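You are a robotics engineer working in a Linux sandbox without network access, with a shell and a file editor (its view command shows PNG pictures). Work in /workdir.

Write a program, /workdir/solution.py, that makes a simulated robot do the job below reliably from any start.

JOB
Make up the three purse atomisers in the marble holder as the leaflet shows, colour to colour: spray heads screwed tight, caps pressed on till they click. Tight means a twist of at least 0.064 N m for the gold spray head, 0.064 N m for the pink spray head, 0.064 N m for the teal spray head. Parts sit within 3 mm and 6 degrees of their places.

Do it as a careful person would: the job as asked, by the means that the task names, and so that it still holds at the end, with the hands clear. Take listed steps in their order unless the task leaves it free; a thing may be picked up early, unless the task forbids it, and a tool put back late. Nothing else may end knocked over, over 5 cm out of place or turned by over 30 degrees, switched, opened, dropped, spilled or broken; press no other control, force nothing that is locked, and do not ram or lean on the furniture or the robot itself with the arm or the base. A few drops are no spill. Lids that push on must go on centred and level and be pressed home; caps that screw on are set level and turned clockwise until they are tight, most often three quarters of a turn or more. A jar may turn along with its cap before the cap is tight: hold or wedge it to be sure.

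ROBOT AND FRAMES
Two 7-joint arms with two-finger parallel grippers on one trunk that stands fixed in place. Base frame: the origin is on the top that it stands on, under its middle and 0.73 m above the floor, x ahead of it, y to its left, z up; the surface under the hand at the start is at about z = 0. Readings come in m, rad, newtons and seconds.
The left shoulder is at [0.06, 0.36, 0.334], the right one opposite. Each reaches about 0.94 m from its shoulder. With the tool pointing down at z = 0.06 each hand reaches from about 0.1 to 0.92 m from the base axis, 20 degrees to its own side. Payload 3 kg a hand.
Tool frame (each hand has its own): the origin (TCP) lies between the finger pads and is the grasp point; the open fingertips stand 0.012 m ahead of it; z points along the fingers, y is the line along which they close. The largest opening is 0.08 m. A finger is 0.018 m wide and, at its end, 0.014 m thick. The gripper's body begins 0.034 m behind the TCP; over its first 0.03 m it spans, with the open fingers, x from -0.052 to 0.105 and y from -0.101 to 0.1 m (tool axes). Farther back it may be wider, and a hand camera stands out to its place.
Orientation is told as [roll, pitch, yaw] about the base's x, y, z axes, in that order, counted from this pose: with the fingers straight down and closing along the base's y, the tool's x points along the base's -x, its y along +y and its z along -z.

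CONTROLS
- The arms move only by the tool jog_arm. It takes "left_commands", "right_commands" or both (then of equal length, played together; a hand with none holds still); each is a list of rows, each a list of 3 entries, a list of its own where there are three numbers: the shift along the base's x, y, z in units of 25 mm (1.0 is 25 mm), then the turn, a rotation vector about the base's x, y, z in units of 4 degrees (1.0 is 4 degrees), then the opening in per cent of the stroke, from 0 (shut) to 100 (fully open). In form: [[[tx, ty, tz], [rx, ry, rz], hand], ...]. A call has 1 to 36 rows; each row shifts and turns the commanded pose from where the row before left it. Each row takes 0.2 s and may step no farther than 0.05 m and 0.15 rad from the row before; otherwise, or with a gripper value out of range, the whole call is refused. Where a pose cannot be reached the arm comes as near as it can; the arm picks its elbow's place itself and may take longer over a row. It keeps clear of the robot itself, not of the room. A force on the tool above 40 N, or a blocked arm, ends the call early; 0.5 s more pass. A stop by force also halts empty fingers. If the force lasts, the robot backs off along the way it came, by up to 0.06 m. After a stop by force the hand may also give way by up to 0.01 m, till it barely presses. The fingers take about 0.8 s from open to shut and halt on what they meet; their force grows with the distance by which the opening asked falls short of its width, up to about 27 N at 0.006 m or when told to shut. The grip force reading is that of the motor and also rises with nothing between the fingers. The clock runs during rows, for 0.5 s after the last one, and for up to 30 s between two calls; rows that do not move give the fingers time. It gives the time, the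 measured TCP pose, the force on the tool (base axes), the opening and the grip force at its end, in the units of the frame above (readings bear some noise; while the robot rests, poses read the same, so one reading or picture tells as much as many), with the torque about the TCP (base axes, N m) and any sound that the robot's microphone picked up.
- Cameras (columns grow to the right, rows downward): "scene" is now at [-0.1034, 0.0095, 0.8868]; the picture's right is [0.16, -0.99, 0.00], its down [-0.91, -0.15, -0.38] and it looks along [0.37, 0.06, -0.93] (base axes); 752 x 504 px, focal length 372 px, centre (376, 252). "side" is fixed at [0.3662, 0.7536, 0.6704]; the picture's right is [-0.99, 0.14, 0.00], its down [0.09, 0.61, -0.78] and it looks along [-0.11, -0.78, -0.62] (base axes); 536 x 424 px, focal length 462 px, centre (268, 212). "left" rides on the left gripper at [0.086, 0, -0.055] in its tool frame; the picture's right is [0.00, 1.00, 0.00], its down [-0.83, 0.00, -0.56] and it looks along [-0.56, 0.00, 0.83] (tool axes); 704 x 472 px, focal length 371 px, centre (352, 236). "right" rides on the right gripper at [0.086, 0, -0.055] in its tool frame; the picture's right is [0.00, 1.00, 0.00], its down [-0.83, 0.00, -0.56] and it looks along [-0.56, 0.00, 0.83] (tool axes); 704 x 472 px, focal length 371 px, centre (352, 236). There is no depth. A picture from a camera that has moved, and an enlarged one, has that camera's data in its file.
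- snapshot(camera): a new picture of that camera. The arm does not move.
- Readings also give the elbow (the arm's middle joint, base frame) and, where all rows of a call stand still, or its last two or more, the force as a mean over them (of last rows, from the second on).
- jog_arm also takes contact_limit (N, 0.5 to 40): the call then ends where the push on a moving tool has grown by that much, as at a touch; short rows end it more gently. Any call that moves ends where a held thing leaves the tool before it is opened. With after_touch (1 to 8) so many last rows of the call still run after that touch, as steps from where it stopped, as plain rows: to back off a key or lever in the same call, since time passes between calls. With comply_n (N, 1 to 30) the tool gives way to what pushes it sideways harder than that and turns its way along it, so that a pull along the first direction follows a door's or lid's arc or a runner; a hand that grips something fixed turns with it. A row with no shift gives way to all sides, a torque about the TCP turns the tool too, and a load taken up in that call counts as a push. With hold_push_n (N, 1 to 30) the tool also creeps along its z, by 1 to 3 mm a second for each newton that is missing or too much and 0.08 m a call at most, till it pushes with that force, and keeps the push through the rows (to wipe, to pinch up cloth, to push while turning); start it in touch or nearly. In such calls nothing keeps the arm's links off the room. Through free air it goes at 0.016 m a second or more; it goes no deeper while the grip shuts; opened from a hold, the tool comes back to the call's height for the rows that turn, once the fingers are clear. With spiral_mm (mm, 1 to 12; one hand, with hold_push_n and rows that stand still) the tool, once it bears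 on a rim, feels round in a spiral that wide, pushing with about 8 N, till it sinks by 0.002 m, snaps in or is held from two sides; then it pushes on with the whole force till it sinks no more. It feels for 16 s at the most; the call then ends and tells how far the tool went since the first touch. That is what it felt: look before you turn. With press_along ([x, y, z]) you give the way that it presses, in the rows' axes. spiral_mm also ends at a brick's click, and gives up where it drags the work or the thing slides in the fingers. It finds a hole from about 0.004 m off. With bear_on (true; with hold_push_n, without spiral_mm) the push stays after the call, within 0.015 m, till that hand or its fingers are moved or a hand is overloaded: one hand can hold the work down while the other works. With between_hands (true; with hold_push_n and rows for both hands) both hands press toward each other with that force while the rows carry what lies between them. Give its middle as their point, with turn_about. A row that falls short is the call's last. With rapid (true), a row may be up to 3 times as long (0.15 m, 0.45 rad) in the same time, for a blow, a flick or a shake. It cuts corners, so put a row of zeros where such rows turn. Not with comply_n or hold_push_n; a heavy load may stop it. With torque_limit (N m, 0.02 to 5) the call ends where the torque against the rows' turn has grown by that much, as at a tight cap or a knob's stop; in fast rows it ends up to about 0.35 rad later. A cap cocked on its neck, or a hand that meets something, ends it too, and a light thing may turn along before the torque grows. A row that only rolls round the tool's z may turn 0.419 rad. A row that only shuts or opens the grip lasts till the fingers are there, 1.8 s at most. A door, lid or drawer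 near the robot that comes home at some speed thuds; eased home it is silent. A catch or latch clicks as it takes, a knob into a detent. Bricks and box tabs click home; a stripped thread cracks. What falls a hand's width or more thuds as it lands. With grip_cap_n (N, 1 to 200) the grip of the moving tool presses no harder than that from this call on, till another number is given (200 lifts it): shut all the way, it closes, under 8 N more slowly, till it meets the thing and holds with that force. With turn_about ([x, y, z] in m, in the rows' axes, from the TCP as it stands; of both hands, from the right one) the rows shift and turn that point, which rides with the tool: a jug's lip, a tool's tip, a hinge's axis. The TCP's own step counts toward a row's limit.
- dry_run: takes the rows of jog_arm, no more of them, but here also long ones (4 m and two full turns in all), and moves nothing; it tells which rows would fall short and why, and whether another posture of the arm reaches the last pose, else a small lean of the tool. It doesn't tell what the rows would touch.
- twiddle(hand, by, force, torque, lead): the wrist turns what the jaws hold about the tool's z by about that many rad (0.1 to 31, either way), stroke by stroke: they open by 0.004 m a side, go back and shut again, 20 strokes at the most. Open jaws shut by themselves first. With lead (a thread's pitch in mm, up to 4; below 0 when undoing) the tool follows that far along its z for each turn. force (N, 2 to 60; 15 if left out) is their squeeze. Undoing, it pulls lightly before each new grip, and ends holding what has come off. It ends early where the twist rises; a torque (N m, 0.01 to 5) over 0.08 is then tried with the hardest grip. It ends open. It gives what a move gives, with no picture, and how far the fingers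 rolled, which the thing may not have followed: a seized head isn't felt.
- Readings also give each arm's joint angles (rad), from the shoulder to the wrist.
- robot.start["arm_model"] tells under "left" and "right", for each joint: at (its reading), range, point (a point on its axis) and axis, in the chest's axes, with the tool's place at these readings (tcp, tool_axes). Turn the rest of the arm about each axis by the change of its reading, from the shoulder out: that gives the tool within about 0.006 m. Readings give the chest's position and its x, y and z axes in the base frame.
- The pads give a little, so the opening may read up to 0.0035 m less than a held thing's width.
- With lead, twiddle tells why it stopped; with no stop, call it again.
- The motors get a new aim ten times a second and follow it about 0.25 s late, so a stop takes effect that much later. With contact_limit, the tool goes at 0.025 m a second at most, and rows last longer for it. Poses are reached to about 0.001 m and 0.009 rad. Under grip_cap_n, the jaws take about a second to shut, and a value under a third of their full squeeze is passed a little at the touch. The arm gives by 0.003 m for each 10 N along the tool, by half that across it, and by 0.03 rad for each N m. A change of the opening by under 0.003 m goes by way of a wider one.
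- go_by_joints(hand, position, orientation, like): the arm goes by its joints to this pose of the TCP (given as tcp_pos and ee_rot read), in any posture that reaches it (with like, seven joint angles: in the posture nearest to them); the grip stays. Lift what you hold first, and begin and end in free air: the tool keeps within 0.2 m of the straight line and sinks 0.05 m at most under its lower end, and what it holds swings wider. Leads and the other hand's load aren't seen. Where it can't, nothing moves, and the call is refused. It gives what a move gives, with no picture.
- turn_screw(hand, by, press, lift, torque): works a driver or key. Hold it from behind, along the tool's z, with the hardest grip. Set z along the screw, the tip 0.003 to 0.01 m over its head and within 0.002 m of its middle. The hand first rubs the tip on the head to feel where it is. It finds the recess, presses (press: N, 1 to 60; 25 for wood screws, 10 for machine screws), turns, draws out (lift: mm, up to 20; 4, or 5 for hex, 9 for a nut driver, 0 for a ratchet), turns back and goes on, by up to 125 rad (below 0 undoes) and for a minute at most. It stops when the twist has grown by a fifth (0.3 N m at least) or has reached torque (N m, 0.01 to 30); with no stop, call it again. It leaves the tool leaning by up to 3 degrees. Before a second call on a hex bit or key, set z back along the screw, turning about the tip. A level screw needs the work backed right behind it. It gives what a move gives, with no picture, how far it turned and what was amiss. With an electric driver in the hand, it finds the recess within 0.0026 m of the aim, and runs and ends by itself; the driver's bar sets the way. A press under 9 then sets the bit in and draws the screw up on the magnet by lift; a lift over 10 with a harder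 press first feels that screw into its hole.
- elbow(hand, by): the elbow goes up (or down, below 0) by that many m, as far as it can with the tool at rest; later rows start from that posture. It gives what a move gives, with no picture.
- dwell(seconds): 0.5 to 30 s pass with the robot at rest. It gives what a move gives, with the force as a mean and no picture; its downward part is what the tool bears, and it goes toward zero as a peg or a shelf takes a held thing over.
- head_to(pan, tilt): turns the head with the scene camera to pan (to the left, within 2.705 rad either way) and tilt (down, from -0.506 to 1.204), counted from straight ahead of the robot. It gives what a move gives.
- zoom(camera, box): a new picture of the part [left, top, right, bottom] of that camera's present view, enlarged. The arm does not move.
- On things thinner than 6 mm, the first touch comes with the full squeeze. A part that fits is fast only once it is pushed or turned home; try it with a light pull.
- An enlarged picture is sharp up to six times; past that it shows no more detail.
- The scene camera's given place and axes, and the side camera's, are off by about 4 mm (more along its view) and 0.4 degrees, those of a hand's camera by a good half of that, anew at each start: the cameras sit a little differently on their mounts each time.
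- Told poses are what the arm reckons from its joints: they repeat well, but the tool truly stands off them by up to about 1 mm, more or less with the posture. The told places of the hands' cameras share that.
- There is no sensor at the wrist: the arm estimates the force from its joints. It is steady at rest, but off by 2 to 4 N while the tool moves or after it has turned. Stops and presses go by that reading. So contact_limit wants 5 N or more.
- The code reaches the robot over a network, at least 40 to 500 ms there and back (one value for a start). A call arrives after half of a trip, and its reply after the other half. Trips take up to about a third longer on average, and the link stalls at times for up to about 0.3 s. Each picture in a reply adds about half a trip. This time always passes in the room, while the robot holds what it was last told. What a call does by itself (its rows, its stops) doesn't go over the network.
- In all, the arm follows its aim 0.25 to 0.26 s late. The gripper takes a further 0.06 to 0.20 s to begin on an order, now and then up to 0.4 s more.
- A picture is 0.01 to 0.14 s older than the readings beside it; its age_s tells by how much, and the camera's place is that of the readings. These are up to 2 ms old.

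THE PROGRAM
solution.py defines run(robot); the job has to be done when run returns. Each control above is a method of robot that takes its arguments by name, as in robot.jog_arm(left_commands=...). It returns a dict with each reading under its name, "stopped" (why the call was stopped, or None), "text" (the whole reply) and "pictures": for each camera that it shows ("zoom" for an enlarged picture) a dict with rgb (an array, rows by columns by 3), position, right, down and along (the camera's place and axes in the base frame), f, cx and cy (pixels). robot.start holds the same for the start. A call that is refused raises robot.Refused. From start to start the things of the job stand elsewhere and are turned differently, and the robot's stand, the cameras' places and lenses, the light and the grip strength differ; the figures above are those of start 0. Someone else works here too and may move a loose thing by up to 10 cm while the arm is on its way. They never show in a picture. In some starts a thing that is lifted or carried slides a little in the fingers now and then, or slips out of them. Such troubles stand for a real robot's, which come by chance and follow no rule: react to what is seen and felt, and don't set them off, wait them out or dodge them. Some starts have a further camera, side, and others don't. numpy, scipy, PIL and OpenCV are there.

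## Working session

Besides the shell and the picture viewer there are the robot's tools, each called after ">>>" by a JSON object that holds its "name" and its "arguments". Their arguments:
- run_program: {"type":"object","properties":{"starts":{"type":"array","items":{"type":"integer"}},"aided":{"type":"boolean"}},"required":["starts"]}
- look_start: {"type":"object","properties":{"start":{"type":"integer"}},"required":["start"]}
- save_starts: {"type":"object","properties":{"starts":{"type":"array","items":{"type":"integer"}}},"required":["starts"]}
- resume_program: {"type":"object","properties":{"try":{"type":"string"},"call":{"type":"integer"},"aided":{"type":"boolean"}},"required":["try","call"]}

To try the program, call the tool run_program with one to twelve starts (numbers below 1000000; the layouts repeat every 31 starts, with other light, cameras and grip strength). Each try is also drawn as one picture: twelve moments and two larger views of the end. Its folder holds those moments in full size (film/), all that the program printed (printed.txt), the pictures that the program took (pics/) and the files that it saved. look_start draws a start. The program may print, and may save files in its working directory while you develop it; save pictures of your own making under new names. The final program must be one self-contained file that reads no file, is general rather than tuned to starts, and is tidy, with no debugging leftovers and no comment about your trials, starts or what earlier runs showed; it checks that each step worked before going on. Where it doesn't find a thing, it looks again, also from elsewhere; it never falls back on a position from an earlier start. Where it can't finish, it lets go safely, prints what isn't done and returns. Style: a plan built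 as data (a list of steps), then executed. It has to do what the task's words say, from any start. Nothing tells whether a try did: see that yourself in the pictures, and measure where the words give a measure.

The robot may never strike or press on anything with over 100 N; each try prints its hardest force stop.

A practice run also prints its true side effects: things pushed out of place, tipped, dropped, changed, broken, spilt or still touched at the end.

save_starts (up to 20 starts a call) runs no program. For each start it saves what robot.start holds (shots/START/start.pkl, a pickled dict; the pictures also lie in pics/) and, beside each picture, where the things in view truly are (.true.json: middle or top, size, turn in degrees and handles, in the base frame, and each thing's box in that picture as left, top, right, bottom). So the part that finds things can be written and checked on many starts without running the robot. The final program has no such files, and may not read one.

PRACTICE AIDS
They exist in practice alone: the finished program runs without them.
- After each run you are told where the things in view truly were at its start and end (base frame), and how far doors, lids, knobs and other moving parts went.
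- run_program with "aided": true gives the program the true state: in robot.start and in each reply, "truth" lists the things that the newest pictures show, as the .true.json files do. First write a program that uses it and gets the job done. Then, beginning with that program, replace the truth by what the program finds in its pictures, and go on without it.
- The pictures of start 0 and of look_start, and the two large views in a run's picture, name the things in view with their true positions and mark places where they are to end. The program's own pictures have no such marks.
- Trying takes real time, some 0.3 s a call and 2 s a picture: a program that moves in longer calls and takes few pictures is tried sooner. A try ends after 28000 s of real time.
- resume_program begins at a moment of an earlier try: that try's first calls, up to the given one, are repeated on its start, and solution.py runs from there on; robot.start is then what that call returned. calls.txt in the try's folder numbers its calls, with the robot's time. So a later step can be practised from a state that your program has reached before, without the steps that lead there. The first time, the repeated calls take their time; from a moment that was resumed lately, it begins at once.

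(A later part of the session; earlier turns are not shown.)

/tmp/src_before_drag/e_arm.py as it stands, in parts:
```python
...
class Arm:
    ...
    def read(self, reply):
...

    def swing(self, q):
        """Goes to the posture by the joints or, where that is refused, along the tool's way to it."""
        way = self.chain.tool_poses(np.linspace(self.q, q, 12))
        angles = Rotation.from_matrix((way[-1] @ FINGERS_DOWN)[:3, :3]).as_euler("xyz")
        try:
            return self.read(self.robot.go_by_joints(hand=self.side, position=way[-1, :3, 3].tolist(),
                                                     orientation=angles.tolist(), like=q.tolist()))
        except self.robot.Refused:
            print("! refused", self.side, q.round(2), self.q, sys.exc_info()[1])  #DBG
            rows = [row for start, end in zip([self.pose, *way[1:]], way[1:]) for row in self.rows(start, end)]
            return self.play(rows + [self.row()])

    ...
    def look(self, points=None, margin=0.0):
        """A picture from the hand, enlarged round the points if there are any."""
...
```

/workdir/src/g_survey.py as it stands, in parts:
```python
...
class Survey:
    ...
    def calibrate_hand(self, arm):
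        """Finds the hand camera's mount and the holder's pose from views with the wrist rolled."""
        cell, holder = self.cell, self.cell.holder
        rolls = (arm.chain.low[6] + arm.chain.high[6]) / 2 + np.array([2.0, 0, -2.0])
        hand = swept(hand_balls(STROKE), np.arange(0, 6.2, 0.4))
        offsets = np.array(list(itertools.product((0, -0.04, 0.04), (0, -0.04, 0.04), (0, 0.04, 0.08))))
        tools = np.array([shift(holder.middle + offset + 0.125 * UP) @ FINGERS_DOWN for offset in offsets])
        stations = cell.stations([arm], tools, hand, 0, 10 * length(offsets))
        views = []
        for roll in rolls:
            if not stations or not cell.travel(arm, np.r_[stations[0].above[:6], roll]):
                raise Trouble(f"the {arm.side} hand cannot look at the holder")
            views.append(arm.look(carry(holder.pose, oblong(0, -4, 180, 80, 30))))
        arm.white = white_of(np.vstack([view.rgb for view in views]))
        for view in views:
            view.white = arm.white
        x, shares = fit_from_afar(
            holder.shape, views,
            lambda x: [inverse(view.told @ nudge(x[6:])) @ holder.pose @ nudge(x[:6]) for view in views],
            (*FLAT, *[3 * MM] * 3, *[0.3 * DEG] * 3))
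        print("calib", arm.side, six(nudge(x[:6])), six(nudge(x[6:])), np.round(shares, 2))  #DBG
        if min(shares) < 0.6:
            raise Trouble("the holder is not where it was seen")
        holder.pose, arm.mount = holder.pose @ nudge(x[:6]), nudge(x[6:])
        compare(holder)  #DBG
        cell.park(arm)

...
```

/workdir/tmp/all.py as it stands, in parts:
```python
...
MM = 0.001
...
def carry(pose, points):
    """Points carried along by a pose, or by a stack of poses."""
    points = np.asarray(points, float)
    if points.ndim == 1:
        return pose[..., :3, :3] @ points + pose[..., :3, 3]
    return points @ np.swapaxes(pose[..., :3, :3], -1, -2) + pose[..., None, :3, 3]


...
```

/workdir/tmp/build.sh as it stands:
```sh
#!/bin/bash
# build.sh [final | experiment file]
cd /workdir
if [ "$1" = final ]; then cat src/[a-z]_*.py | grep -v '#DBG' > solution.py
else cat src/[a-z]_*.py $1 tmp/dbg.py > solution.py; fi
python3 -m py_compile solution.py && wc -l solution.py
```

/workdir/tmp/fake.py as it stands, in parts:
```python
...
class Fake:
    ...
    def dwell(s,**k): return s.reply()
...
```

```bash
cd /workdir; cat src/i_job.py
```

```text
# ---------------------------------------------------------------- the job

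FIRM = (0.5 * MM, 0.3 * MM, 0.25 * MM, 0.3 * DEG, 0.3 * DEG, 0.5 * DEG)
SLID = (0.7 * MM, 0.3 * MM, 3 * MM, 0.3 * DEG, 0.5 * DEG, 0.5 * DEG)
SWUNG = (2 * MM, 0.3 * MM, 3 * MM, 0.3 * DEG, 3 * DEG, 0.5 * DEG)
SPUN = (1 * MM, 0.5 * MM, 1 * MM, 0.5 * DEG, 0.5 * DEG, 8 * DEG)
# How a part may have moved in the fingers: slide (mm), swing and spin (degrees), spread, and doubt of it.
HOLDS = [(0, 0, 0, FIRM, 0), *((slide, 0, 0, SLID, 0.05) for slide in (4, 8, 12, 16, -4)),
         *((slide, swing, 0, SWUNG, 0.15) for swing in (0, 8, -8, 18, -18, 30, -30) for slide in (0, 8)),
         *((0, 0, spin, SPUN, 0.15) for spin in (10, -10, 25, -25))]
IN_PLACE = (3 * MM, 3 * MM, 0.3 * MM, 0.05 * DEG, 0.05 * DEG, 2 * DEG)


class Job:
    """The steps of the job.  Each checks its outcome and raises Trouble if it is not right."""

    def __init__(self, robot):
        self.robot = robot
        self.cell = Cell(robot)
        self.survey = Survey(self.cell)
        self.grips = Grips(self.cell)
        self.clicked = dict.fromkeys(COLOURS, False)
        self.taken_from, self.in_doubt = None, False

    def holding(self):
        return next((arm for arm in self.cell.arms if arm.held), None)

    def take(self, part, stations):
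        """Looks at the part from close by, and grips it."""
        cell = self.cell
        station = cell.go_above(stations)
        if not station:
            raise Trouble(f"no arm reaches the {part.kind}")
        arm, expected = station.arm, part.pose
        if cell.hand_room(arm.pose, hand_balls(STROKE)) > 3 * MM:
            arm.set_fingers(STROKE)
        view = arm.look(carry(part.pose, part.corners), 8 * MM)
        share = refit(part, [view, part.view], cell.things(part), 7 * MM)
        share = max(share, pin_down(part, view, cell.things(part)))
        print("take", arm.side, six(inverse(expected) @ station.tool @ FINGERS_DOWN), round(share, 2)); compare(part); show(view, [part], "take", cell.things())  #DBG
        if share < 0.5:
            raise Trouble(f"the {part.kind} is not where it was seen")
        tool = part.pose @ inverse(expected) @ station.tool
        arm.asked = opening_for(part, station.grip)
        if cell.hand_room(tool, hand_balls(arm.asked), [part]) < 0:
            raise Trouble(f"the {part.kind} lies otherwise than it seemed")
        arm.settle(raised(tool, arm.pose[2, 3] - tool[2, 3] - 5 * MM))
        if arm.feel_down(arm.pose[2, 3] - tool[2, 3]) > 4 * MM:
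            cell.barred.append(station)
            raise Trouble(f"the fingers do not get down to the {part.kind}")
        arm.set_fingers(0, grip_cap_n=18 if part.kind == "refill" else 200)
        if arm.opening < 10 * MM:
            raise Trouble(f"the fingers did not close on the {part.kind}")
        cell.loose.remove(part)
        self.taken_from, closing = part.pose, arm.pose[:3, 1]
        if abs(closing @ part.pose[:3, 2]) < 0.1:       # the fingers have centred it
            part.pose = shift(closing * (closing @ (arm.pose[:3, 3] - part.middle))) @ part.pose
        arm.hold(part)

    def let_go(self, arm):
        arm.held = None
        arm.set_fingers(arm.opening + 0.011)

    def bring(self, arm, targets, but=()):
        """Brings the held part above one of the targets; gives the station there, if there is one."""
        stations = self.grips.stations([arm], arm.held, targets, inverse(arm.grasp), but, arm.balls())
        return self.cell.go_above(stations)

    def set_down(self, arm, targets):
        """Sets the held part down at one of the targets, else on a free spot or where it came from."""
        part = arm.held
        free_spots = [self.grips.resting_poses(part, lean) for lean in SET_DOWN_TILTS[part.kind]]
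        for poses in filter(None, [targets, *free_spots, [self.taken_from]]):
            station = self.bring(arm, poses)
            if station:
                if arm.feel_down(arm.pose[2, 3] - station.tool[2, 3] - 0.014) < 2 * MM:
                    arm.feel_down(0.03, 6, 1.2 * MM)
                self.let_go(arm)
                return self.survey.renew()
        raise Trouble(f"there is no room to set the {part.kind} down")

    def drag(self, part):
        """Draws a lying part that the fingers cannot get round away from what it lies against."""
        lying = abs(part.pose[2, 2]) < 0.7
        station = self.cell.go_above(self.grips.dragging_ways(part)) if lying else None
        if not station:
            raise Trouble(f"no grip is found on the {part.kind}")
        arm = station.arm
        print("! dragging", part.kind, six(station.tool @ FINGERS_DOWN).round(), (station.pull * 1000).round())  #DBG
        arm.set_fingers(0)
        if arm.feel_down(arm.pose[2, 3] - station.tool[2, 3] - 8 * MM) < 2 * MM:
            if arm.feel_down(0.016, 6, 1.2 * MM) > 2 * MM:
                arm.jog(shift(station.pull) @ arm.pose, 3 * MM,
                        hold_push_n=5, press_along=[0, 0, -1], contact_limit=14)
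        self.cell.barred.append(station)
        self.survey.renew()

    def make_handy(self, part, colour):
        """Moves a part that cannot be fitted from where it lies, or else the part in its way."""
        grips, wanted = self.grips, part
        ways = grips.carrying_ways(part, colour)
        neighbours = sorted(self.cell.loose, key=lambda other: length(other.middle - wanted.middle))[1:6]
        for count, other in enumerate(neighbours, 1):
            if not ways and (grips.fitting_ways(wanted, colour, but=neighbours[:count])
                             or grips.carrying_ways(wanted, colour, neighbours[:count])):
                part, ways = other, grips.carrying_ways(other)
        if not ways:
            return self.drag(wanted)
        print("! moving", part.colour, part.kind, round(tilt(part.pose) / DEG), "to", round(tilt(ways[1][0]) / DEG), "lean", round(six(ways[0][0].grip @ FINGERS_DOWN)[4]))  #DBG
        self.take(part, ways[0])
        self.set_down(self.holding(), ways[1])

    def fetch(self, kind, colour):
        for _ in range(7):
            parts = sorted(self.survey.find(kind, colour, self.in_doubt), key=lambda part: tilt(part.pose))
            ways = [(stations, part) for part in parts if (stations := self.grips.fitting_ways(part, colour))]
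            if ways:
                stations, part = min(ways, key=lambda way: way[0][0].cost)
                return self.take(part, stations)
            self.make_handy(parts[0], colour)
        raise Trouble(f"the {kind} does not come to lie so that it can be fitted")

    def sight_held(self, arm, view):
        """Measures how the part sits in the fingers; it may have slid in them or, less likely, turned."""
        part, best = arm.held, (0, None)
        plumb = arm.pose @ turn(0, np.arctan2(-arm.pose[2, 0], -arm.pose[2, 2]), 0)
        for slide, swing, spin, spread, doubt in HOLDS:
            guess = raised(arm.pose @ turn(0, swing * DEG, 0) @ arm.grasp @ turn(0, 0, spin * DEG), -slide * MM)
            pose, shares = fit_pose(part.shape, guess, [view], plumb, spread, 4 * MM, self.cell.things())
            best = max(best, (shares[0] - doubt, pose), key=lambda pair: pair[0])
            if best[0] > 0.82 - doubt:
                break
        print("held", round(float(best[0]), 2), slide, swing, spin, six(inverse(part.pose) @ best[1]) if best[0] else 0)  #DBG
        if best[0] < 0.45:
            show(view, [part], "lost", self.cell.things())  #DBG
            raise Trouble(f"the {part.kind} is not seen in the fingers")
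        if length((best[1] - part.pose)[:3, 3]) > 4 * MM: print("! slid", part.kind, six(inverse(part.pose) @ best[1]))  #DBG
        part.pose = best[1]
        arm.hold(part)

    def align(self, arm, base, on_base):
        """Brings the held part just over its seat, given in the frame of the thing under it."""
        cell, part = self.cell, arm.held
        measures = MEASURES[part.kind]
        depth = measures.mouth - measures.seat
        pose = base.pose
        for _ in range(4):
            mouth = shift((pose @ on_base)[:2, 3], measures.mouth)
            view = arm.look(np.vstack([carry(part.pose, part.corners), carry(mouth, oblong(0, 0, 44, 44, -35))]))
            self.sight_held(arm, view)
            pose, shares = fit_pose(base.shape, raised(pose, base.pose[2, 3] - pose[2, 3]), [view], mouth,
                                    IN_PLACE, 5 * MM, [part, *cell.things(base)])
            seen = Thing(base.kind, base.colour, pose); print("base", shares); compare(part); compare(seen); show(view, [part, seen], "align", cell.things(base))  #DBG
            if shares[0] < 0.45:
                raise Trouble(f"the {base.kind} is not where it was seen")
            goal = raised(pose @ on_base @ inverse(arm.grasp), depth + 4 * MM)
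            change = length((goal @ arm.grasp - part.pose)[:3, 3])
            arm.settle(goal)
            print("change", round(change * 1000, 2), "miss", six(inverse(goal) @ arm.pose))  #DBG
            if change < 2 * MM:
                return
        raise Trouble(f"the {part.kind} does not come to rest over its seat")

    def insert(self, arm, colour, tool):
        """Lowers the held part onto its seat, and lets go once it has gone deep enough."""
        part = arm.held
        measures = MEASURES[part.kind]
        base = [self.cell.holder, *self.cell.stacks[colour]][measures.base]
        on_base = inverse(base.pose) @ tool @ arm.grasp
        if arm.feel_down(part.pose[2, 3] - measures.mouth - 0.018) > 3 * MM:
            raise Trouble(f"the {part.kind} met something above its seat")
        toward_camera = inverse(base.pose)[:3, :3] @ tool[:3, 0] * (1, 1, 0)    # the least certain way
        for offset in (0, 0, 0.8, -0.8, 1.6, -1.6):
            self.align(arm, base, shift(offset * MM * toward_camera / length(toward_camera)) @ on_base)
            start, arm.heard_click = arm.pose, False
            short = arm.sink(measures.mouth - measures.seat + 4 * MM)
            print("short", round(short * 1000, 1))  #DBG
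            if short < measures.slack:
                if part.kind == "cap":
                    arm.feel_down(short + 6 * MM, 15, 2 * MM)
                    self.clicked[colour] = arm.heard_click
                return self.let_go(arm)
            print("! stuck", part.kind, colour, round(short * 1000, 1))  #DBG
            arm.jog(start, 5 * MM)
        raise Trouble(f"the {part.kind} does not go home")

    def check_seat(self, arm, part, seat):
        """Lifts the empty hand a little, and looks whether the part is at its seat."""
        arm.jog(raised(arm.pose, 0.04), 0.015)
        part.pose = seat
        view = arm.look(carry(seat, part.corners), 5 * MM)
        pose, shares = fit_pose(part.shape, seat, [view], shift(part.middle),
                                (2 * MM, 2 * MM, 2 * MM, DEG, DEG, 2 * DEG), 4 * MM, self.cell.things(part))
        seen = Thing(part.kind, part.colour, pose); print("seat", shares, six(inverse(seat) @ pose)); compare(seen); show(view, [seen], "seat", self.cell.things(part))  #DBG
        if shares[0] < 0.4 or abs(pose[2, 3] - seat[2, 3]) > 3 * MM or tilt(pose) > 6 * DEG:
            raise Trouble(f"the {part.kind} is not seen at its seat")

    def fit(self, kind, colour):
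        """Puts a part of that kind onto the stack of that colour."""
        cell = self.cell
        self.put_away(but=part_key(kind, colour))
        if not self.holding():
            self.fetch(kind, colour)
        arm = self.holding()
        part, seat = arm.held, cell.seat(kind, colour)
        station = self.bring(arm, [seat], cell.stacks[colour])
        if not station:
            raise Trouble(f"the {kind} cannot be fitted as it is held")
        try:
            self.insert(arm, colour, station.tool)
        except Slipped:                     # it may have fallen into place
            print("! slipped over the seat")  #DBG
            arm.set_fingers(HEAD_OPENING)
        self.check_seat(arm, part, seat)
        cell.stacks[colour].append(part)

    def go_onto(self, part, height, hand):
        """Brings an empty hand down, centred on a fitted part, to that height over its underside."""
        cell = self.cell
        tools = tools_on(part.kind, [part.pose], shift(0, 0, height) @ FINGERS_DOWN)
        stations = cell.stations(cell.arms, tools, hand, cell.rises(tools, hand), but=cell.stacks[part.colour])
        stations.sort(key=lambda station: station.cost + length(station.above - station.arm.q) / 4)
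        station = cell.go_above(stations)
        if not station:
            raise Trouble(f"no arm reaches the {part.kind}")
        arm = station.arm
        view = arm.look(carry(part.pose, part.corners), 5 * MM)
        pose, shares = fit_pose(part.shape, part.pose, [view], shift(part.middle), IN_PLACE, 5 * MM, cell.things(part))
        seen = Thing(part.kind, part.colour, pose); print("onto", shares, arm.q); compare(seen); show(view, [seen], "onto", self.cell.things(part))  #DBG
        if shares[0] < 0.45:
            raise Trouble(f"the {part.kind} is not where it was seen")
        tool = pose @ inverse(part.pose) @ station.tool
        arm.asked = HEAD_OPENING if part.kind == "head" else 0
        arm.settle(raised(tool, arm.pose[2, 3] - tool[2, 3]))
        if arm.feel_down(arm.pose[2, 3] - tool[2, 3]) > 2 * MM:
            raise Trouble(f"the fingers met something beside the {part.kind}")
        return arm

    def screw(self, colour):
        """Turns the head till the twist stays; for more leverage its wide skirt is gripped."""
        head = self.cell.stacks[colour][2]
        hand = swept(hand_balls(HEAD_OPENING), np.linspace(0, TWIST_STROKE, 7))
        for height in (0.026, 0.0165):
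            arm = self.go_onto(head, height, hand)
            for _ in range(9):
                text = arm.read(self.robot.twiddle(hand=arm.side, by=TWIST_STROKE, force=20,
                                                   torque=TWIST, lead=PITCH_MM))["text"]
                if "rose to the torque" in text and float(re.search(r"rolled: (\S+)", text)[1]) < 0.4:
                    return self.check_seat(arm, head, raised(self.cell.seat("head", colour), -3 * MM))
        raise Trouble("the head does not get tight")

    def press(self, colour):
        """Presses on a cap that has not clicked while it was set on."""
        if self.clicked[colour]:
            return
        print("! pressing")  #DBG
        cap = self.cell.stacks[colour][3]
        arm = self.go_onto(cap, 0.057, hand_balls(0))
        arm.heard_click = False
        left_over = arm.feel_down(0.018, 22, 1.5 * MM)
        if not arm.heard_click and left_over > 11 * MM:
            raise Trouble("the cap does not click")
        self.check_seat(arm, cap, cap.pose)

    def recover(self):
        """Opens empty hands, sets down what is held, and finds everything anew."""
        for arm in self.cell.arms:
            if not arm.held and arm.asked < 0.03:
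                arm.set_fingers(arm.opening + 0.012)
        if self.survey.calibrated:
            self.survey.renew()

    def put_away(self, but=None):
        arm = self.holding()
        if arm and (arm.held.kind, arm.held.colour) != but:
            self.set_down(arm, None)

    def clear_hands(self):
        self.put_away()
        self.cell.park_both()

    def look_over_table(self):
        self.survey.calibrate()
        self.survey.renew()

    def attempt(self, step):
        """Does a step, with fresh looks between the attempts; gives None, or why it failed."""
        reason = None
        for count in range(ATTEMPTS):
            self.in_doubt = count > 0 and count % 2 == 0
            try:
                if count:
                    self.recover()
                if count % 2 == 0:
                    self.put_away()
                print("==", step.name, STATE["calls"])  #DBG
                return step.action(self, *step.arguments)
            except (Trouble, self.robot.Refused, ValueError, cv2.error) as trouble:     # a fit may break down, too
                reason = str(trouble)
                print("!", STATE["calls"], step.name, reason)  #DBG
        return reason


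# ---------------------------------------------------------------- the plan

ATTEMPTS = 12
TWIST = 0.085           # N m; a head is tight from 0.064 on
TWIST_STROKE = 1.6      # rad
PITCH_MM = 2
HEAD_OPENING = 0.04


@dataclass
class Step:
    name: str
    action: object
    arguments: tuple = ()
    colour: str = None      # the atomiser it belongs to; without one, all later steps need it


def make_plan():
    plan = [Step("look over the table", Job.look_over_table)]
    for kind, colour in itertools.product(KINDS, COLOURS):
        plan.append(Step(f"fit the {kind} of the {colour} atomiser", Job.fit, (kind, colour), colour))
        if kind == "head":
            plan.append(Step(f"screw the {colour} head tight", Job.screw, (colour,), colour))
        if kind == "cap":
            plan.append(Step(f"press the {colour} cap till it clicks", Job.press, (colour,), colour))
    return plan


def run(robot):
    job = Job(robot)
    failed = set()
    for step in make_plan():
        reason = "an earlier step failed" if failed & {None, step.colour} else job.attempt(step)
        if reason:
            failed.add(step.colour)
            print(f"Not done: {step.name} ({reason}).")
    reason = job.attempt(Step("clear the hands", Job.clear_hands))
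    if reason:
        print(f"Not done: clear the hands ({reason}).")
    elif not failed:
        print("All three atomisers are made up.")
```

```bash
cd /workdir; python3 - <<'E'
import re
def rep(f,a,b):
    s=open(f).read(); assert s.count(a)==1,(f,a,s.count(a)); open(f,'w').write(s.replace(a,b))
rep('src/e_arm.py','''    def swing(self, q):
''','''    def come_to_rest(self):
        self.read(self.robot.dwell(seconds=0.5))

    def swing(self, q):
''')
rep('src/g_survey.py','''cannot look at the holder")
''','''cannot look at the holder")
            arm.come_to_rest()
''')
rep('src/i_job.py','''        arm = station.arm
        view = arm.look(carry(part.pose, part.corners), 5 * MM)
''','''        arm = station.arm
        arm.come_to_rest()
        view = arm.look(carry(part.pose, part.corners), 5 * MM)
''')
E
grep -n "dwell" tmp/fake.py; cat tmp/fk.sh; tmp/build.sh; timeout 500 tmp/fk.sh "0 1" 9 2>&1 | tail -15
```

```text
67:    def dwell(s,**k): return s.reply()
#!/bin/bash
# fk.sh "drop seed" layouts...
cd /workdir/tmp; export OMP_NUM_THREADS=1 OPENBLAS_NUM_THREADS=1; A=$1; shift
printf '%s\n' "$@" | xargs -P2 -I{} sh -c "timeout 250 python3 fake.py {} $A > /tmp/fk_{}.txt 2>&1"
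for n in "$@"; do echo "--- $n"; grep -E '^(!|real|Not done|All )' /tmp/fk/$n/log.txt | grep -v -e 'earlier step' -e 'pressing' | cut -c1-130 | uniq | head -${MAX:-9}; grep -A99 Traceback /tmp/fk_$n.txt | tail -7; done
1888 solution.py
--- 9
! moving teal cap 90 to 90 lean -69
! barred left [ 455.89 -339.95   17.2    65.96    0.02 -167.44] [ 1.35  0.95 -0.28  1.25 -0.68  0.79 -1.49]
All three atomisers are made up.
real 59 cpu 59
```

```bash
cd /workdir; tmp/build.sh final; awk 'length>120' solution.py; grep -n "DBG\|sys\.\|compare(\|show(\|six(" solution.py | head; cp solution.py tmp/final_v2.py; python3 -c "
for s in (1001,1034,1076,1105,1138,1171,1204,1228,1264,1297):
    print(s, s%31)"
```

```text
1798 solution.py
1001 9
1034 11
1076 22
1105 20
1138 22
1171 24
1204 26
1228 19
1264 24
1297 26
```

>>> {"name": "run_program", "arguments": {"starts": [1001,1034,1076,1105,1116,1148,1199,1228,1266,1295,1317,1338]}}

```text
start 1001: the program ran to its end; ended at 1191 s after 591 calls; force stops 0; side effects: none; picture: runs/030_start1001/film.png
truly, at the start (base frame, m): marble holder middle [0.364, -0.013, 0.015], turned -94.0 degrees; gold atomiser case middle [0.132, 0.001, 0.035], turned -52.0 degrees; perfume refill middle [0.243, 0.262, 0.046], turned -84.0 degrees; pink atomiser case middle [0.183, -0.107, 0.035], turned 79.0 degrees; perfume refill middle [0.248, 0.206, 0.046], turned -84.0 degrees; teal atomiser case middle [0.148, 0.234, 0.035], turned 179.0 degrees; perfume refill middle [0.253, 0.15, 0.046], turned -84.0 degrees; gold spray head middle [0.305, -0.414, 0.022], turned -59.0 degrees; gold atomiser cap middle [0.368, -0.349, 0.019], turned 20.0 degrees; pink spray head middle [0.247, 0.035, 0.022], turned 47.0 degrees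; pink atomiser cap middle [0.274, -0.106, 0.019], turned -41.0 degrees; teal spray head middle [0.226, -0.384, 0.022], turned 52.0 degrees; teal atomiser cap middle [0.515, -0.225, 0.015], turned -149.0 degrees; purse spray leaflet middle [0.56, 0.035, 0.133], turned -88.0 degrees; refill board middle [0.288, 0.21, 0.008], turned -84.0 degrees; cap board middle [0.259, -0.235, 0.006], turned -90.0 degrees
truly, at the end (base frame, m): marble holder middle [0.364, -0.013, 0.015], turned -94.0 degrees; gold atomiser case middle [0.375, 0.048, 0.043], turned -93.0 degrees; perfume refill middle [0.368, -0.076, 0.054], turned -177.0 degrees; pink atomiser case middle [0.372, -0.014, 0.043], turned 87.0 degrees; perfume refill middle [0.372, -0.014, 0.054], turned -114.0 degrees; teal atomiser case middle [0.367, -0.076, 0.043], turned 176.0 degrees; perfume refill middle [0.375, 0.047, 0.054], turned -134.0 degrees; gold spray head middle [0.375, 0.048, 0.09], turned 116.0 degrees; gold atomiser cap middle [0.375, 0.048, 0.099], turned -58.0 degrees; pink spray head middle [0.372, -0.014, 0.09], turned -154.0 degrees; pink atomiser cap middle [0.372, -0.014, 0.099], turned 165.0 degrees; teal spray head middle [0.367, -0.076, 0.09], turned 173.0 degrees; teal atomiser cap middle [0.367, -0.076, 0.099], turned 171.0 degrees
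All three atomisers are made up.

start 1034: the program ran to its end; ended at 1182 s after 478 calls; force stops 0; side effects: none; picture: runs/030_start1034/film.png
truly, at the start (base frame, m): marble holder middle [0.162, 0.051, 0.015], turned -109.0 degrees; gold atomiser case middle [0.398, 0.395, 0.035], turned 56.0 degrees; perfume refill middle [0.295, 0.324, 0.046], turned -88.0 degrees; pink atomiser case middle [0.424, 0.072, 0.035], turned -147.0 degrees; perfume refill middle [0.297, 0.268, 0.046], turned -88.0 degrees; teal atomiser case middle [0.284, 0.421, 0.035], turned 176.0 degrees; perfume refill middle [0.299, 0.212, 0.046], turned -88.0 degrees; gold spray head middle [0.372, -0.039, 0.022], turned 162.0 degrees; gold atomiser cap middle [0.358, 0.037, 0.019], turned 88.0 degrees; pink spray head middle [0.178, -0.25, 0.022], turned -99.0 degrees; pink atomiser cap middle [0.183, -0.168, 0.019], turned 11.0 degrees; teal spray head middle [0.382, -0.306, 0.022], turned 93.0 degrees; teal atomiser cap middle [0.444, -0.207, 0.015], turned -83.0 degrees; purse spray leaflet middle [0.596, 0.005, 0.133], turned -97.0 degrees; refill board middle [0.337, 0.27, 0.008], turned -88.0 degrees
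truly, at the end (base frame, m): marble holder middle [0.162, 0.051, 0.015], turned -109.0 degrees; gold atomiser case middle [0.19, 0.108, 0.043], turned -18.0 degrees; perfume refill middle [0.149, -0.01, 0.054], turned 162.0 degrees; pink atomiser case middle [0.17, 0.049, 0.043], turned -107.0 degrees; perfume refill middle [0.171, 0.049, 0.054], turned 29.0 degrees; teal atomiser case middle [0.15, -0.01, 0.043], turned -109.0 degrees; perfume refill middle [0.189, 0.107, 0.054], turned -135.0 degrees; gold spray head middle [0.19, 0.108, 0.09], turned -18.0 degrees; gold atomiser cap middle [0.19, 0.108, 0.099], turned -47.0 degrees; pink spray head middle [0.17, 0.049, 0.09], turned -42.0 degrees; pink atomiser cap middle [0.17, 0.049, 0.099], turned 71.0 degrees; teal spray head middle [0.15, -0.01, 0.09], turned 175.0 degrees; teal atomiser cap middle [0.15, -0.01, 0.099], turned -93.0 degrees
All three atomisers are made up.

start 1076: the program ran to its end; ended at 1157 s after 472 calls; force stops 0; side effects: none; picture: runs/030_start1076/film.png
truly, at the start (base frame, m): marble holder middle [0.27, 0.04, 0.015], turned -90.0 degrees; gold atomiser case middle [0.23, 0.386, 0.035], turned 135.0 degrees; perfume refill middle [0.22, 0.32, 0.046], turned -90.0 degrees; pink atomiser case middle [0.183, -0.073, 0.035], turned 57.0 degrees; perfume refill middle [0.22, 0.264, 0.046], turned -90.0 degrees; teal atomiser case middle [0.163, 0.255, 0.026], turned 0.0 degrees; perfume refill middle [0.22, 0.208, 0.046], turned -90.0 degrees; gold spray head middle [0.383, -0.28, 0.022], turned -170.0 degrees; gold atomiser cap middle [0.359, -0.039, 0.019], turned -132.0 degrees; pink spray head middle [0.114, 0.056, 0.022], turned -143.0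 degrees; pink atomiser cap middle [0.186, 0.02, 0.019], turned -8.0 degrees; teal spray head middle [0.262, -0.341, 0.022], turned 75.0 degrees; teal atomiser cap middle [0.125, -0.078, 0.019], turned -1.0 degrees; purse spray leaflet middle [0.504, 0.017, 0.133], turned -89.0 degrees; cap board middle [0.26, -0.185, 0.006], turned -90.0 degrees; refill board middle [0.26, 0.264, 0.008], turned -90.0 degrees
truly, at the end (base frame, m): marble holder middle [0.27, 0.04, 0.015], turned -90.0 degrees; gold atomiser case middle [0.278, 0.102, 0.043], turned -179.0 degrees; perfume refill middle [0.279, 0.103, 0.054], turned 40.0 degrees; pink atomiser case middle [0.278, 0.04, 0.043], turned 180.0 degrees; perfume refill middle [0.278, -0.021, 0.054], turned -148.0 degrees; teal atomiser case middle [0.278, -0.022, 0.043], turned 90.0 degrees; perfume refill middle [0.278, 0.041, 0.054], turned -100.0 degrees; gold spray head middle [0.278, 0.102, 0.09], turned -4.0 degrees; gold atomiser cap middle [0.278, 0.102, 0.099], turned -176.0 degrees; pink spray head middle [0.278, 0.04, 0.09], turned -98.0 degrees; pink atomiser cap middle [0.278, 0.04, 0.099], turned 94.0 degrees; teal spray head middle [0.278, -0.022, 0.09], turned 49.0 degrees; teal atomiser cap middle [0.278, -0.022, 0.099], turned -14.0 degrees
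All three atomisers are made up.

start 1105: the program ran to its end; ended at 953 s after 409 calls; force stops 0; side effects: none; picture: runs/030_start1105/film.png
truly, at the start (base frame, m): marble holder middle [0.332, 0.002, 0.015], turned -90.0 degrees; gold atomiser case middle [0.184, 0.118, 0.014], turned -96.0 degrees; perfume refill middle [0.252, 0.277, 0.046], turned -76.0 degrees; pink atomiser case middle [0.256, 0.328, 0.035], turned 138.0 degrees; perfume refill middle [0.265, 0.222, 0.046], turned -76.0 degrees; teal atomiser case middle [0.428, 0.027, 0.035], turned 19.0 degrees; perfume refill middle [0.278, 0.168, 0.046], turned -76.0 degrees; gold spray head middle [0.448, -0.389, 0.022], turned -141.0 degrees; gold atomiser cap middle [0.346, -0.379, 0.019], turned -87.0 degrees; pink spray head middle [0.437, -0.295, 0.022], turned 103.0 degrees; pink atomiser cap middle [0.261, -0.399, 0.019], turned -15.0 degrees; teal spray head middle [0.165, -0.063, 0.022], turned 111.0 degrees; teal atomiser cap middle [0.232, -0.082, 0.019], turned -44.0 degrees; purse spray leaflet middle [0.612, -0.074, 0.133], turned -93.0 degrees; refill board middle [0.304, 0.232, 0.008], turned -76.0 degrees; cap board middle [0.305, -0.244, 0.006], turned -92.0 degrees
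truly, at the end (base frame, m): marble holder middle [0.332, 0.002, 0.015], turned -90.0 degrees; gold atomiser case middle [0.34, 0.064, 0.043], turned 92.0 degrees; perfume refill middle [0.341, -0.06, 0.054], turned -131.0 degrees; pink atomiser case middle [0.34, 0.002, 0.043], turned 2.0 degrees; perfume refill middle [0.34, 0.002, 0.054], turned -40.0 degrees; teal atomiser case middle [0.341, -0.06, 0.043], turned 92.0 degrees; perfume refill middle [0.34, 0.063, 0.054], turned -75.0 degrees; gold spray head middle [0.34, 0.064, 0.09], turned 178.0 degrees; gold atomiser cap middle [0.34, 0.064, 0.099], turned -103.0 degrees; pink spray head middle [0.34, 0.002, 0.09], turned 65.0 degrees; pink atomiser cap middle [0.34, 0.002, 0.099], turned -78.0 degrees; teal spray head middle [0.341, -0.06, 0.09], turned 9.0 degrees; teal atomiser cap middle [0.341, -0.06, 0.099], turned -118.0 degrees
All three atomisers are made up.

start 1116: the program ran to its end; ended at 1721 s after 820 calls; force stops 0; side effects: none; picture: runs/030_start1116/film.png
truly, at the start (base frame, m): marble holder middle [0.329, 0.052, 0.015], turned 131.0 degrees; gold atomiser case middle [0.154, 0.074, 0.035], turned 47.0 degrees; perfume refill middle [0.187, 0.313, 0.046], turned -90.0 degrees; pink atomiser case middle [0.274, 0.378, 0.035], turned -118.0 degrees; perfume refill middle [0.187, 0.257, 0.046], turned -90.0 degrees; teal atomiser case middle [0.397, 0.245, 0.035], turned 116.0 degrees; perfume refill middle [0.188, 0.201, 0.046], turned -90.0 degrees; gold spray head middle [0.46, -0.198, 0.012], turned 84.0 degrees; gold atomiser cap middle [0.093, -0.084, 0.019], turned 28.0 degrees; pink spray head middle [0.291, -0.337, 0.022], turned -28.0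 degrees; pink atomiser cap middle [0.063, -0.201, 0.019], turned -130.0 degrees; teal spray head middle [0.126, -0.176, 0.022], turned 178.0 degrees; teal atomiser cap middle [0.411, -0.176, 0.019], turned -177.0 degrees; purse spray leaflet middle [0.556, 0.03, 0.133], turned -88.0 degrees; cap board middle [0.26, -0.185, 0.006], turned -90.0 degrees; refill board middle [0.227, 0.257, 0.008], turned -90.0 degrees
truly, at the end (base frame, m): marble holder middle [0.329, 0.052, 0.015], turned 131.0 degrees; gold atomiser case middle [0.364, -0.001, 0.043], turned 42.0 degrees; perfume refill middle [0.284, 0.093, 0.054], turned -17.0 degrees; pink atomiser case middle [0.324, 0.047, 0.043], turned -139.0 degrees; perfume refill middle [0.325, 0.047, 0.054], turned -142.0 degrees; teal atomiser case middle [0.283, 0.093, 0.043], turned -139.0 degrees; perfume refill middle [0.364, -0.001, 0.054], turned -66.0 degrees; gold spray head middle [0.364, -0.001, 0.09], turned -123.0 degrees; gold atomiser cap middle [0.364, -0.001, 0.099], turned 33.0 degrees; pink spray head middle [0.324, 0.047, 0.09], turned 145.0 degrees; pink atomiser cap middle [0.324, 0.047, 0.099], turned -19.0 degrees; teal spray head middle [0.283, 0.093, 0.09], turned 126.0 degrees; teal atomiser cap middle [0.283, 0.093, 0.099], turned 162.0 degrees
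All three atomisers are made up.

start 1148: the program ran to its end; ended at 1026 s after 429 calls; force stops 0; side effects: none; picture: runs/030_start1148/film.png
truly, at the start (base frame, m): marble holder middle [0.264, 0.021, 0.015], turned -90.0 degrees; gold atomiser case middle [0.348, 0.109, 0.035], turned -112.0 degrees; perfume refill middle [0.22, 0.321, 0.046], turned -90.0 degrees; pink atomiser case middle [0.153, 0.236, 0.035], turned -70.0 degrees; perfume refill middle [0.22, 0.265, 0.046], turned -90.0 degrees; teal atomiser case middle [0.388, 0.306, 0.035], turned 136.0 degrees; perfume refill middle [0.22, 0.209, 0.046], turned -90.0 degrees; gold spray head middle [0.357, 0.031, 0.022], turned 124.0 degrees; gold atomiser cap middle [0.049, -0.208, 0.019], turned -31.0 degrees; pink spray head middle [0.105, -0.163, 0.022], turned 169.0 degrees; pink atomiser cap middle [0.21, -0.307, 0.015], turned -151.0 degrees; teal spray head middle [0.394, -0.217, 0.022], turned 169.0 degrees; teal atomiser cap middle [0.119, 0.01, 0.019], turned -28.0 degrees; purse spray leaflet middle [0.552, 0.112, 0.133], turned -84.0 degrees; refill board middle [0.26, 0.265, 0.008], turned -90.0 degrees; cap board middle [0.26, -0.185, 0.006], turned -90.0 degrees
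truly, at the end (base frame, m): marble holder middle [0.264, 0.021, 0.015], turned -90.0 degrees; gold atomiser case middle [0.273, 0.083, 0.043], turned -90.0 degrees; perfume refill middle [0.273, -0.04, 0.054], turned -178.0 degrees; pink atomiser case middle [0.273, 0.021, 0.043], turned -90.0 degrees; perfume refill middle [0.273, 0.021, 0.054], turned -100.0 degrees; teal atomiser case middle [0.273, -0.041, 0.043], turned 90.0 degrees; perfume refill middle [0.273, 0.083, 0.054], turned -131.0 degrees; gold spray head middle [0.273, 0.083, 0.09], turned -145.0 degrees; gold atomiser cap middle [0.273, 0.083, 0.099], turned -119.0 degrees; pink spray head middle [0.273, 0.021, 0.09], turned 50.0 degrees; pink atomiser cap middle [0.273, 0.021, 0.099], turned 17.0 degrees; teal spray head middle [0.273, -0.041, 0.09], turned -38.0 degrees; teal atomiser cap middle [0.273, -0.041, 0.099], turned -90.0 degrees
All three atomisers are made up.

start 1199: the program ran to its end; ended at 1068 s after 405 calls; force stops 0; side effects: none; picture: runs/030_start1199/film.png
truly, at the start (base frame, m): marble holder middle [0.312, -0.005, 0.015], turned -88.0 degrees; gold atomiser case middle [0.186, 0.246, 0.035], turned 81.0 degrees; perfume refill middle [0.284, 0.292, 0.046], turned -91.0 degrees; pink atomiser case middle [0.174, -0.077, 0.035], turned -74.0 degrees; perfume refill middle [0.283, 0.236, 0.046], turned -91.0 degrees; teal atomiser case middle [0.447, 0.203, 0.035], turned -97.0 degrees; perfume refill middle [0.282, 0.18, 0.046], turned -91.0 degrees; gold spray head middle [0.114, -0.174, 0.013], turned 40.0 degrees; gold atomiser cap middle [0.452, -0.051, 0.019], turned -22.0 degrees; pink spray head middle [0.08, 0.073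, 0.022], turned 9.0 degrees; pink atomiser cap middle [0.412, -0.113, 0.019], turned -172.0 degrees; teal spray head middle [0.141, -0.144, 0.022], turned 101.0 degrees; teal atomiser cap middle [0.153, -0.239, 0.019], turned 151.0 degrees; purse spray leaflet middle [0.612, -0.019, 0.133], turned -92.0 degrees; cap board middle [0.31, -0.235, 0.006], turned -90.0 degrees; refill board middle [0.323, 0.235, 0.008], turned -91.0 degrees
truly, at the end (base frame, m): marble holder middle [0.312, -0.005, 0.015], turned -88.0 degrees; gold atomiser case middle [0.319, 0.058, 0.043], turned -88.0 degrees; perfume refill middle [0.323, -0.066, 0.054], turned -99.0 degrees; pink atomiser case middle [0.321, -0.005, 0.043], turned 2.0 degrees; perfume refill middle [0.32, -0.004, 0.054], turned -120.0 degrees; teal atomiser case middle [0.322, -0.067, 0.043], turned -177.0 degrees; perfume refill middle [0.319, 0.058, 0.054], turned -88.0 degrees; gold spray head middle [0.319, 0.058, 0.09], turned -116.0 degrees; gold atomiser cap middle [0.319, 0.058, 0.099], turned -7.0 degrees; pink spray head middle [0.321, -0.005, 0.09], turned 103.0 degrees; pink atomiser cap middle [0.321, -0.005, 0.099], turned -82.0 degrees; teal spray head middle [0.322, -0.067, 0.09], turned -20.0 degrees; teal atomiser cap middle [0.322, -0.067, 0.099], turned 48.0 degrees
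All three atomisers are made up.

start 1228: the program ran to its end; ended at 901 s after 569 calls; force stops 0; side effects: none; picture: runs/030_start1228/film.png
truly, at the start (base frame, m): marble holder middle [0.315, -0.006, 0.015], turned -12.0 degrees; gold atomiser case middle [0.378, 0.308, 0.035], turned -147.0 degrees; perfume refill middle [0.2, 0.304, 0.046], turned -87.0 degrees; pink atomiser case middle [0.223, 0.386, 0.035], turned 19.0 degrees; perfume refill middle [0.203, 0.248, 0.046], turned -87.0 degrees; teal atomiser case middle [0.364, 0.156, 0.035], turned -40.0 degrees; perfume refill middle [0.206, 0.192, 0.046], turned -87.0 degrees; gold spray head middle [0.039, -0.155, 0.013], turned -127.0 degrees; gold atomiser cap middle [0.152, -0.125, 0.019], turned 82.0 degrees; pink spray head middle [0.145, 0.016, 0.022], turned 47.0 degrees; pink atomiser cap middle [0.142, -0.253, 0.019], turned 147.0 degrees; teal spray head middle [0.099, -0.091, 0.022], turned -70.0 degrees; teal atomiser cap middle [0.214, -0.325, 0.019], turned -101.0 degrees; purse spray leaflet middle [0.555, 0.082, 0.133], turned -90.0 degrees; refill board middle [0.243, 0.25, 0.008], turned -87.0 degrees
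truly, at the end (base frame, m): marble holder middle [0.315, -0.006, 0.015], turned -12.0 degrees; gold atomiser case middle [0.256, 0.015, 0.043], turned -13.0 degrees; perfume refill middle [0.378, -0.012, 0.054], turned -40.0 degrees; pink atomiser case middle [0.317, 0.002, 0.043], turned 79.0 degrees; perfume refill middle [0.318, 0.002, 0.054], turned 159.0 degrees; teal atomiser case middle [0.377, -0.011, 0.043], turned 169.0 degrees; perfume refill middle [0.256, 0.015, 0.054], turned -24.0 degrees; gold spray head middle [0.44, -0.242, 0.013], turned -156.0 degrees; gold atomiser cap middle [0.152, -0.125, 0.019], turned 82.0 degrees; pink spray head middle [0.317, 0.002, 0.09], turned -85.0 degrees; pink atomiser cap middle [0.317, 0.002, 0.099], turned 75.0 degrees; teal spray head middle [0.377, -0.011, 0.09], turned -49.0 degrees; teal atomiser cap middle [0.377, -0.011, 0.099], turned -160.0 degrees
Not done: fit the head of the gold atomiser (the left arm finds no way to its resting place).
Not done: screw the gold head tight (an earlier step failed).
Not done: fit the cap of the gold atomiser (an earlier step failed).
Not done: press the gold cap till it clicks (an earlier step failed).

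start 1266: the program ran to its end; ended at 1009 s after 383 calls; force stops 0; side effects: none; picture: runs/030_start1266/film.png
truly, at the start (base frame, m): marble holder middle [0.313, 0.082, 0.015], turned 170.0 degrees; gold atomiser case middle [0.33, 0.244, 0.045], turned -91.0 degrees; perfume refill middle [0.251, 0.302, 0.046], turned -91.0 degrees; pink atomiser case middle [0.346, -0.064, 0.035], turned -23.0 degrees; perfume refill middle [0.25, 0.246, 0.046], turned -91.0 degrees; teal atomiser case middle [0.333, 0.381, 0.035], turned 36.0 degrees; perfume refill middle [0.249, 0.19, 0.046], turned -91.0 degrees; gold spray head middle [0.328, -0.361, 0.022], turned 72.0 degrees; gold atomiser cap middle [0.086, -0.209, 0.019], turned -100.0 degrees; pink spray head middle [0.111, -0.084, 0.022], turned -156.0 degrees; pink atomiser cap middle [0.097, 0.045, 0.019], turned 101.0 degrees; teal spray head middle [0.386, -0.187, 0.022], turned -8.0 degrees; teal atomiser cap middle [0.106, -0.146, 0.019], turned -130.0 degrees; purse spray leaflet middle [0.554, 0.081, 0.133], turned -95.0 degrees; refill board middle [0.29, 0.245, 0.008], turned -91.0 degrees; cap board middle [0.26, -0.185, 0.006], turned -90.0 degrees
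truly, at the end (base frame, m): marble holder middle [0.313, 0.083, 0.015], turned 170.0 degrees; gold atomiser case middle [0.372, 0.064, 0.043], turned 80.0 degrees; perfume refill middle [0.25, 0.086, 0.054], turned -83.0 degrees; pink atomiser case middle [0.312, 0.075, 0.043], turned -98.0 degrees; perfume refill middle [0.311, 0.074, 0.054], turned 5.0 degrees; teal atomiser case middle [0.25, 0.085, 0.043], turned 172.0 degrees; perfume refill middle [0.372, 0.064, 0.054], turned -28.0 degrees; gold spray head middle [0.372, 0.064, 0.09], turned 153.0 degrees; gold atomiser cap middle [0.372, 0.064, 0.099], turned -170.0 degrees; pink spray head middle [0.312, 0.075, 0.09], turned 106.0 degrees; pink atomiser cap middle [0.312, 0.075, 0.099], turned 31.0 degrees; teal spray head middle [0.25, 0.085, 0.09], turned 177.0 degrees; teal atomiser cap middle [0.25, 0.085, 0.099], turned 60.0 degrees
All three atomisers are made up.

start 1295: the program ran to its end; ended at 975 s after 400 calls; force stops 0; side effects: none; picture: runs/030_start1295/film.png
truly, at the start (base frame, m): marble holder middle [0.174, -0.02, 0.015], turned 99.0 degrees; gold atomiser case middle [0.414, 0.228, 0.035], turned 89.0 degrees; perfume refill middle [0.261, 0.297, 0.046], turned -89.0 degrees; pink atomiser case middle [0.405, 0.349, 0.035], turned 161.0 degrees; perfume refill middle [0.262, 0.241, 0.046], turned -89.0 degrees; teal atomiser case middle [0.174, 0.271, 0.035], turned 76.0 degrees; perfume refill middle [0.264, 0.185, 0.046], turned -89.0 degrees; gold spray head middle [0.367, -0.402, 0.022], turned 28.0 degrees; gold atomiser cap middle [0.449, -0.076, 0.019], turned 29.0 degrees; pink spray head middle [0.44, 0.072, 0.022], turned -129.0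 degrees; pink atomiser cap middle [0.289, -0.416, 0.019], turned -9.0 degrees; teal spray head middle [0.353, -0.088, 0.022], turned -158.0 degrees; teal atomiser cap middle [0.147, -0.182, 0.019], turned -98.0 degrees; purse spray leaflet middle [0.603, -0.007, 0.133], turned -88.0 degrees; cap board middle [0.36, -0.241, 0.006], turned -93.0 degrees; refill board middle [0.302, 0.242, 0.008], turned -89.0 degrees
truly, at the end (base frame, m): marble holder middle [0.174, -0.02, 0.015], turned 99.0 degrees; gold atomiser case middle [0.176, -0.082, 0.043], turned 99.0 degrees; perfume refill middle [0.156, 0.041, 0.054], turned 41.0 degrees; pink atomiser case middle [0.165, -0.021, 0.043], turned 100.0 degrees; perfume refill middle [0.165, -0.021, 0.054], turned -78.0 degrees; teal atomiser case middle [0.156, 0.04, 0.043], turned 100.0 degrees; perfume refill middle [0.177, -0.082, 0.054], turned -149.0 degrees; gold spray head middle [0.176, -0.082, 0.09], turned 52.0 degrees; gold atomiser cap middle [0.176, -0.082, 0.099], turned -5.0 degrees; pink spray head middle [0.165, -0.021, 0.09], turned 14.0 degrees; pink atomiser cap middle [0.165, -0.021, 0.099], turned -119.0 degrees; teal spray head middle [0.156, 0.04, 0.09], turned -14.0 degrees; teal atomiser cap middle [0.156, 0.04, 0.099], turned 161.0 degrees
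All three atomisers are made up.

start 1317: the program ran to its end; ended at 835 s after 364 calls; force stops 0; side effects: none; picture: runs/030_start1317/film.png
truly, at the start (base frame, m): marble holder middle [0.389, -0.019, 0.015], turned -77.0 degrees; gold atomiser case middle [0.318, 0.369, 0.035], turned -65.0 degrees; perfume refill middle [0.27, 0.271, 0.046], turned -90.0 degrees; pink atomiser case middle [0.192, 0.294, 0.035], turned -154.0 degrees; perfume refill middle [0.27, 0.215, 0.046], turned -90.0 degrees; teal atomiser case middle [0.426, 0.217, 0.035], turned 180.0 degrees; perfume refill middle [0.27, 0.159, 0.046], turned -90.0 degrees; gold spray head middle [0.376, -0.378, 0.022], turned 14.0 degrees; gold atomiser cap middle [0.216, -0.071, 0.019], turned -130.0 degrees; pink spray head middle [0.238, 0.075, 0.022], turned 172.0 degrees; pink atomiser cap middle [0.153, -0.247, 0.019], turned -153.0 degrees; teal spray head middle [0.144, -0.102, 0.022], turned 60.0 degrees; teal atomiser cap middle [0.372, -0.182, 0.028], turned 113.0 degrees; purse spray leaflet middle [0.596, 0.079, 0.133], turned -83.0 degrees; refill board middle [0.31, 0.215, 0.008], turned -90.0 degrees; cap board middle [0.335, -0.238, 0.006], turned -88.0 degrees
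truly, at the end (base frame, m): marble holder middle [0.389, -0.019, 0.015], turned -77.0 degrees; gold atomiser case middle [0.383, 0.042, 0.043], turned -77.0 degrees; perfume refill middle [0.41, -0.078, 0.054], turned -138.0 degrees; pink atomiser case middle [0.397, -0.018, 0.043], turned -166.0 degrees; perfume refill middle [0.397, -0.017, 0.054], turned -69.0 degrees; teal atomiser case middle [0.411, -0.078, 0.043], turned -77.0 degrees; perfume refill middle [0.383, 0.043, 0.054], turned -91.0 degrees; gold spray head middle [0.383, 0.042, 0.09], turned 144.0 degrees; gold atomiser cap middle [0.383, 0.042, 0.099], turned -84.0 degrees; pink spray head middle [0.397, -0.018, 0.09], turned -73.0 degrees; pink atomiser cap middle [0.397, -0.018, 0.099], turned 114.0 degrees; teal spray head middle [0.411, -0.078, 0.09], turned -16.0 degrees; teal atomiser cap middle [0.411, -0.078, 0.099], turned 112.0 degrees
All three atomisers are made up.

start 1338: the program ran to its end; ended at 1206 s after 454 calls; force stops 0; side effects: none; picture: runs/030_start1338/film.png
truly, at the start (base frame, m): marble holder middle [0.36, 0.017, 0.015], turned 11.0 degrees; gold atomiser case middle [0.227, 0.351, 0.035], turned 8.0 degrees; perfume refill middle [0.307, 0.264, 0.046], turned -96.0 degrees; pink atomiser case middle [0.199, 0.219, 0.035], turned 13.0 degrees; perfume refill middle [0.301, 0.209, 0.046], turned -96.0 degrees; teal atomiser case middle [0.33, 0.345, 0.035], turned 119.0 degrees; perfume refill middle [0.295, 0.153, 0.046], turned -96.0 degrees; gold spray head middle [0.143, -0.272, 0.022], turned 155.0 degrees; gold atomiser cap middle [0.127, 0.008, 0.019], turned -29.0 degrees; pink spray head middle [0.376, -0.089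, 0.022], turned -17.0 degrees; pink atomiser cap middle [0.175, -0.198, 0.019], turned -41.0 degrees; teal spray head middle [0.218, -0.069, 0.022], turned 91.0 degrees; teal atomiser cap middle [0.435, -0.385, 0.019], turned 96.0 degrees; purse spray leaflet middle [0.597, 0.023, 0.133], turned -91.0 degrees; refill board middle [0.341, 0.204, 0.008], turned -96.0 degrees; cap board middle [0.31, -0.235, 0.006], turned -90.0 degrees
truly, at the end (base frame, m): marble holder middle [0.36, 0.017, 0.015], turned 11.0 degrees; gold atomiser case middle [0.298, 0.013, 0.043], turned 12.0 degrees; perfume refill middle [0.421, 0.037, 0.054], turned 153.0 degrees; pink atomiser case middle [0.359, 0.025, 0.043], turned -79.0 degrees; perfume refill middle [0.358, 0.025, 0.054], turned -27.0 degrees; teal atomiser case middle [0.42, 0.037, 0.043], turned 101.0 degrees; perfume refill middle [0.298, 0.013, 0.054], turned -172.0 degrees; gold spray head middle [0.298, 0.013, 0.09], turned 21.0 degrees; gold atomiser cap middle [0.298, 0.013, 0.099], turned -44.0 degrees; pink spray head middle [0.359, 0.025, 0.09], turned -138.0 degrees; pink atomiser cap middle [0.359, 0.025, 0.099], turned 115.0 degrees; teal spray head middle [0.42, 0.037, 0.09], turned 82.0 degrees; teal atomiser cap middle [0.42, 0.037, 0.099], turned -73.0 degrees
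All three atomisers are made up.
```

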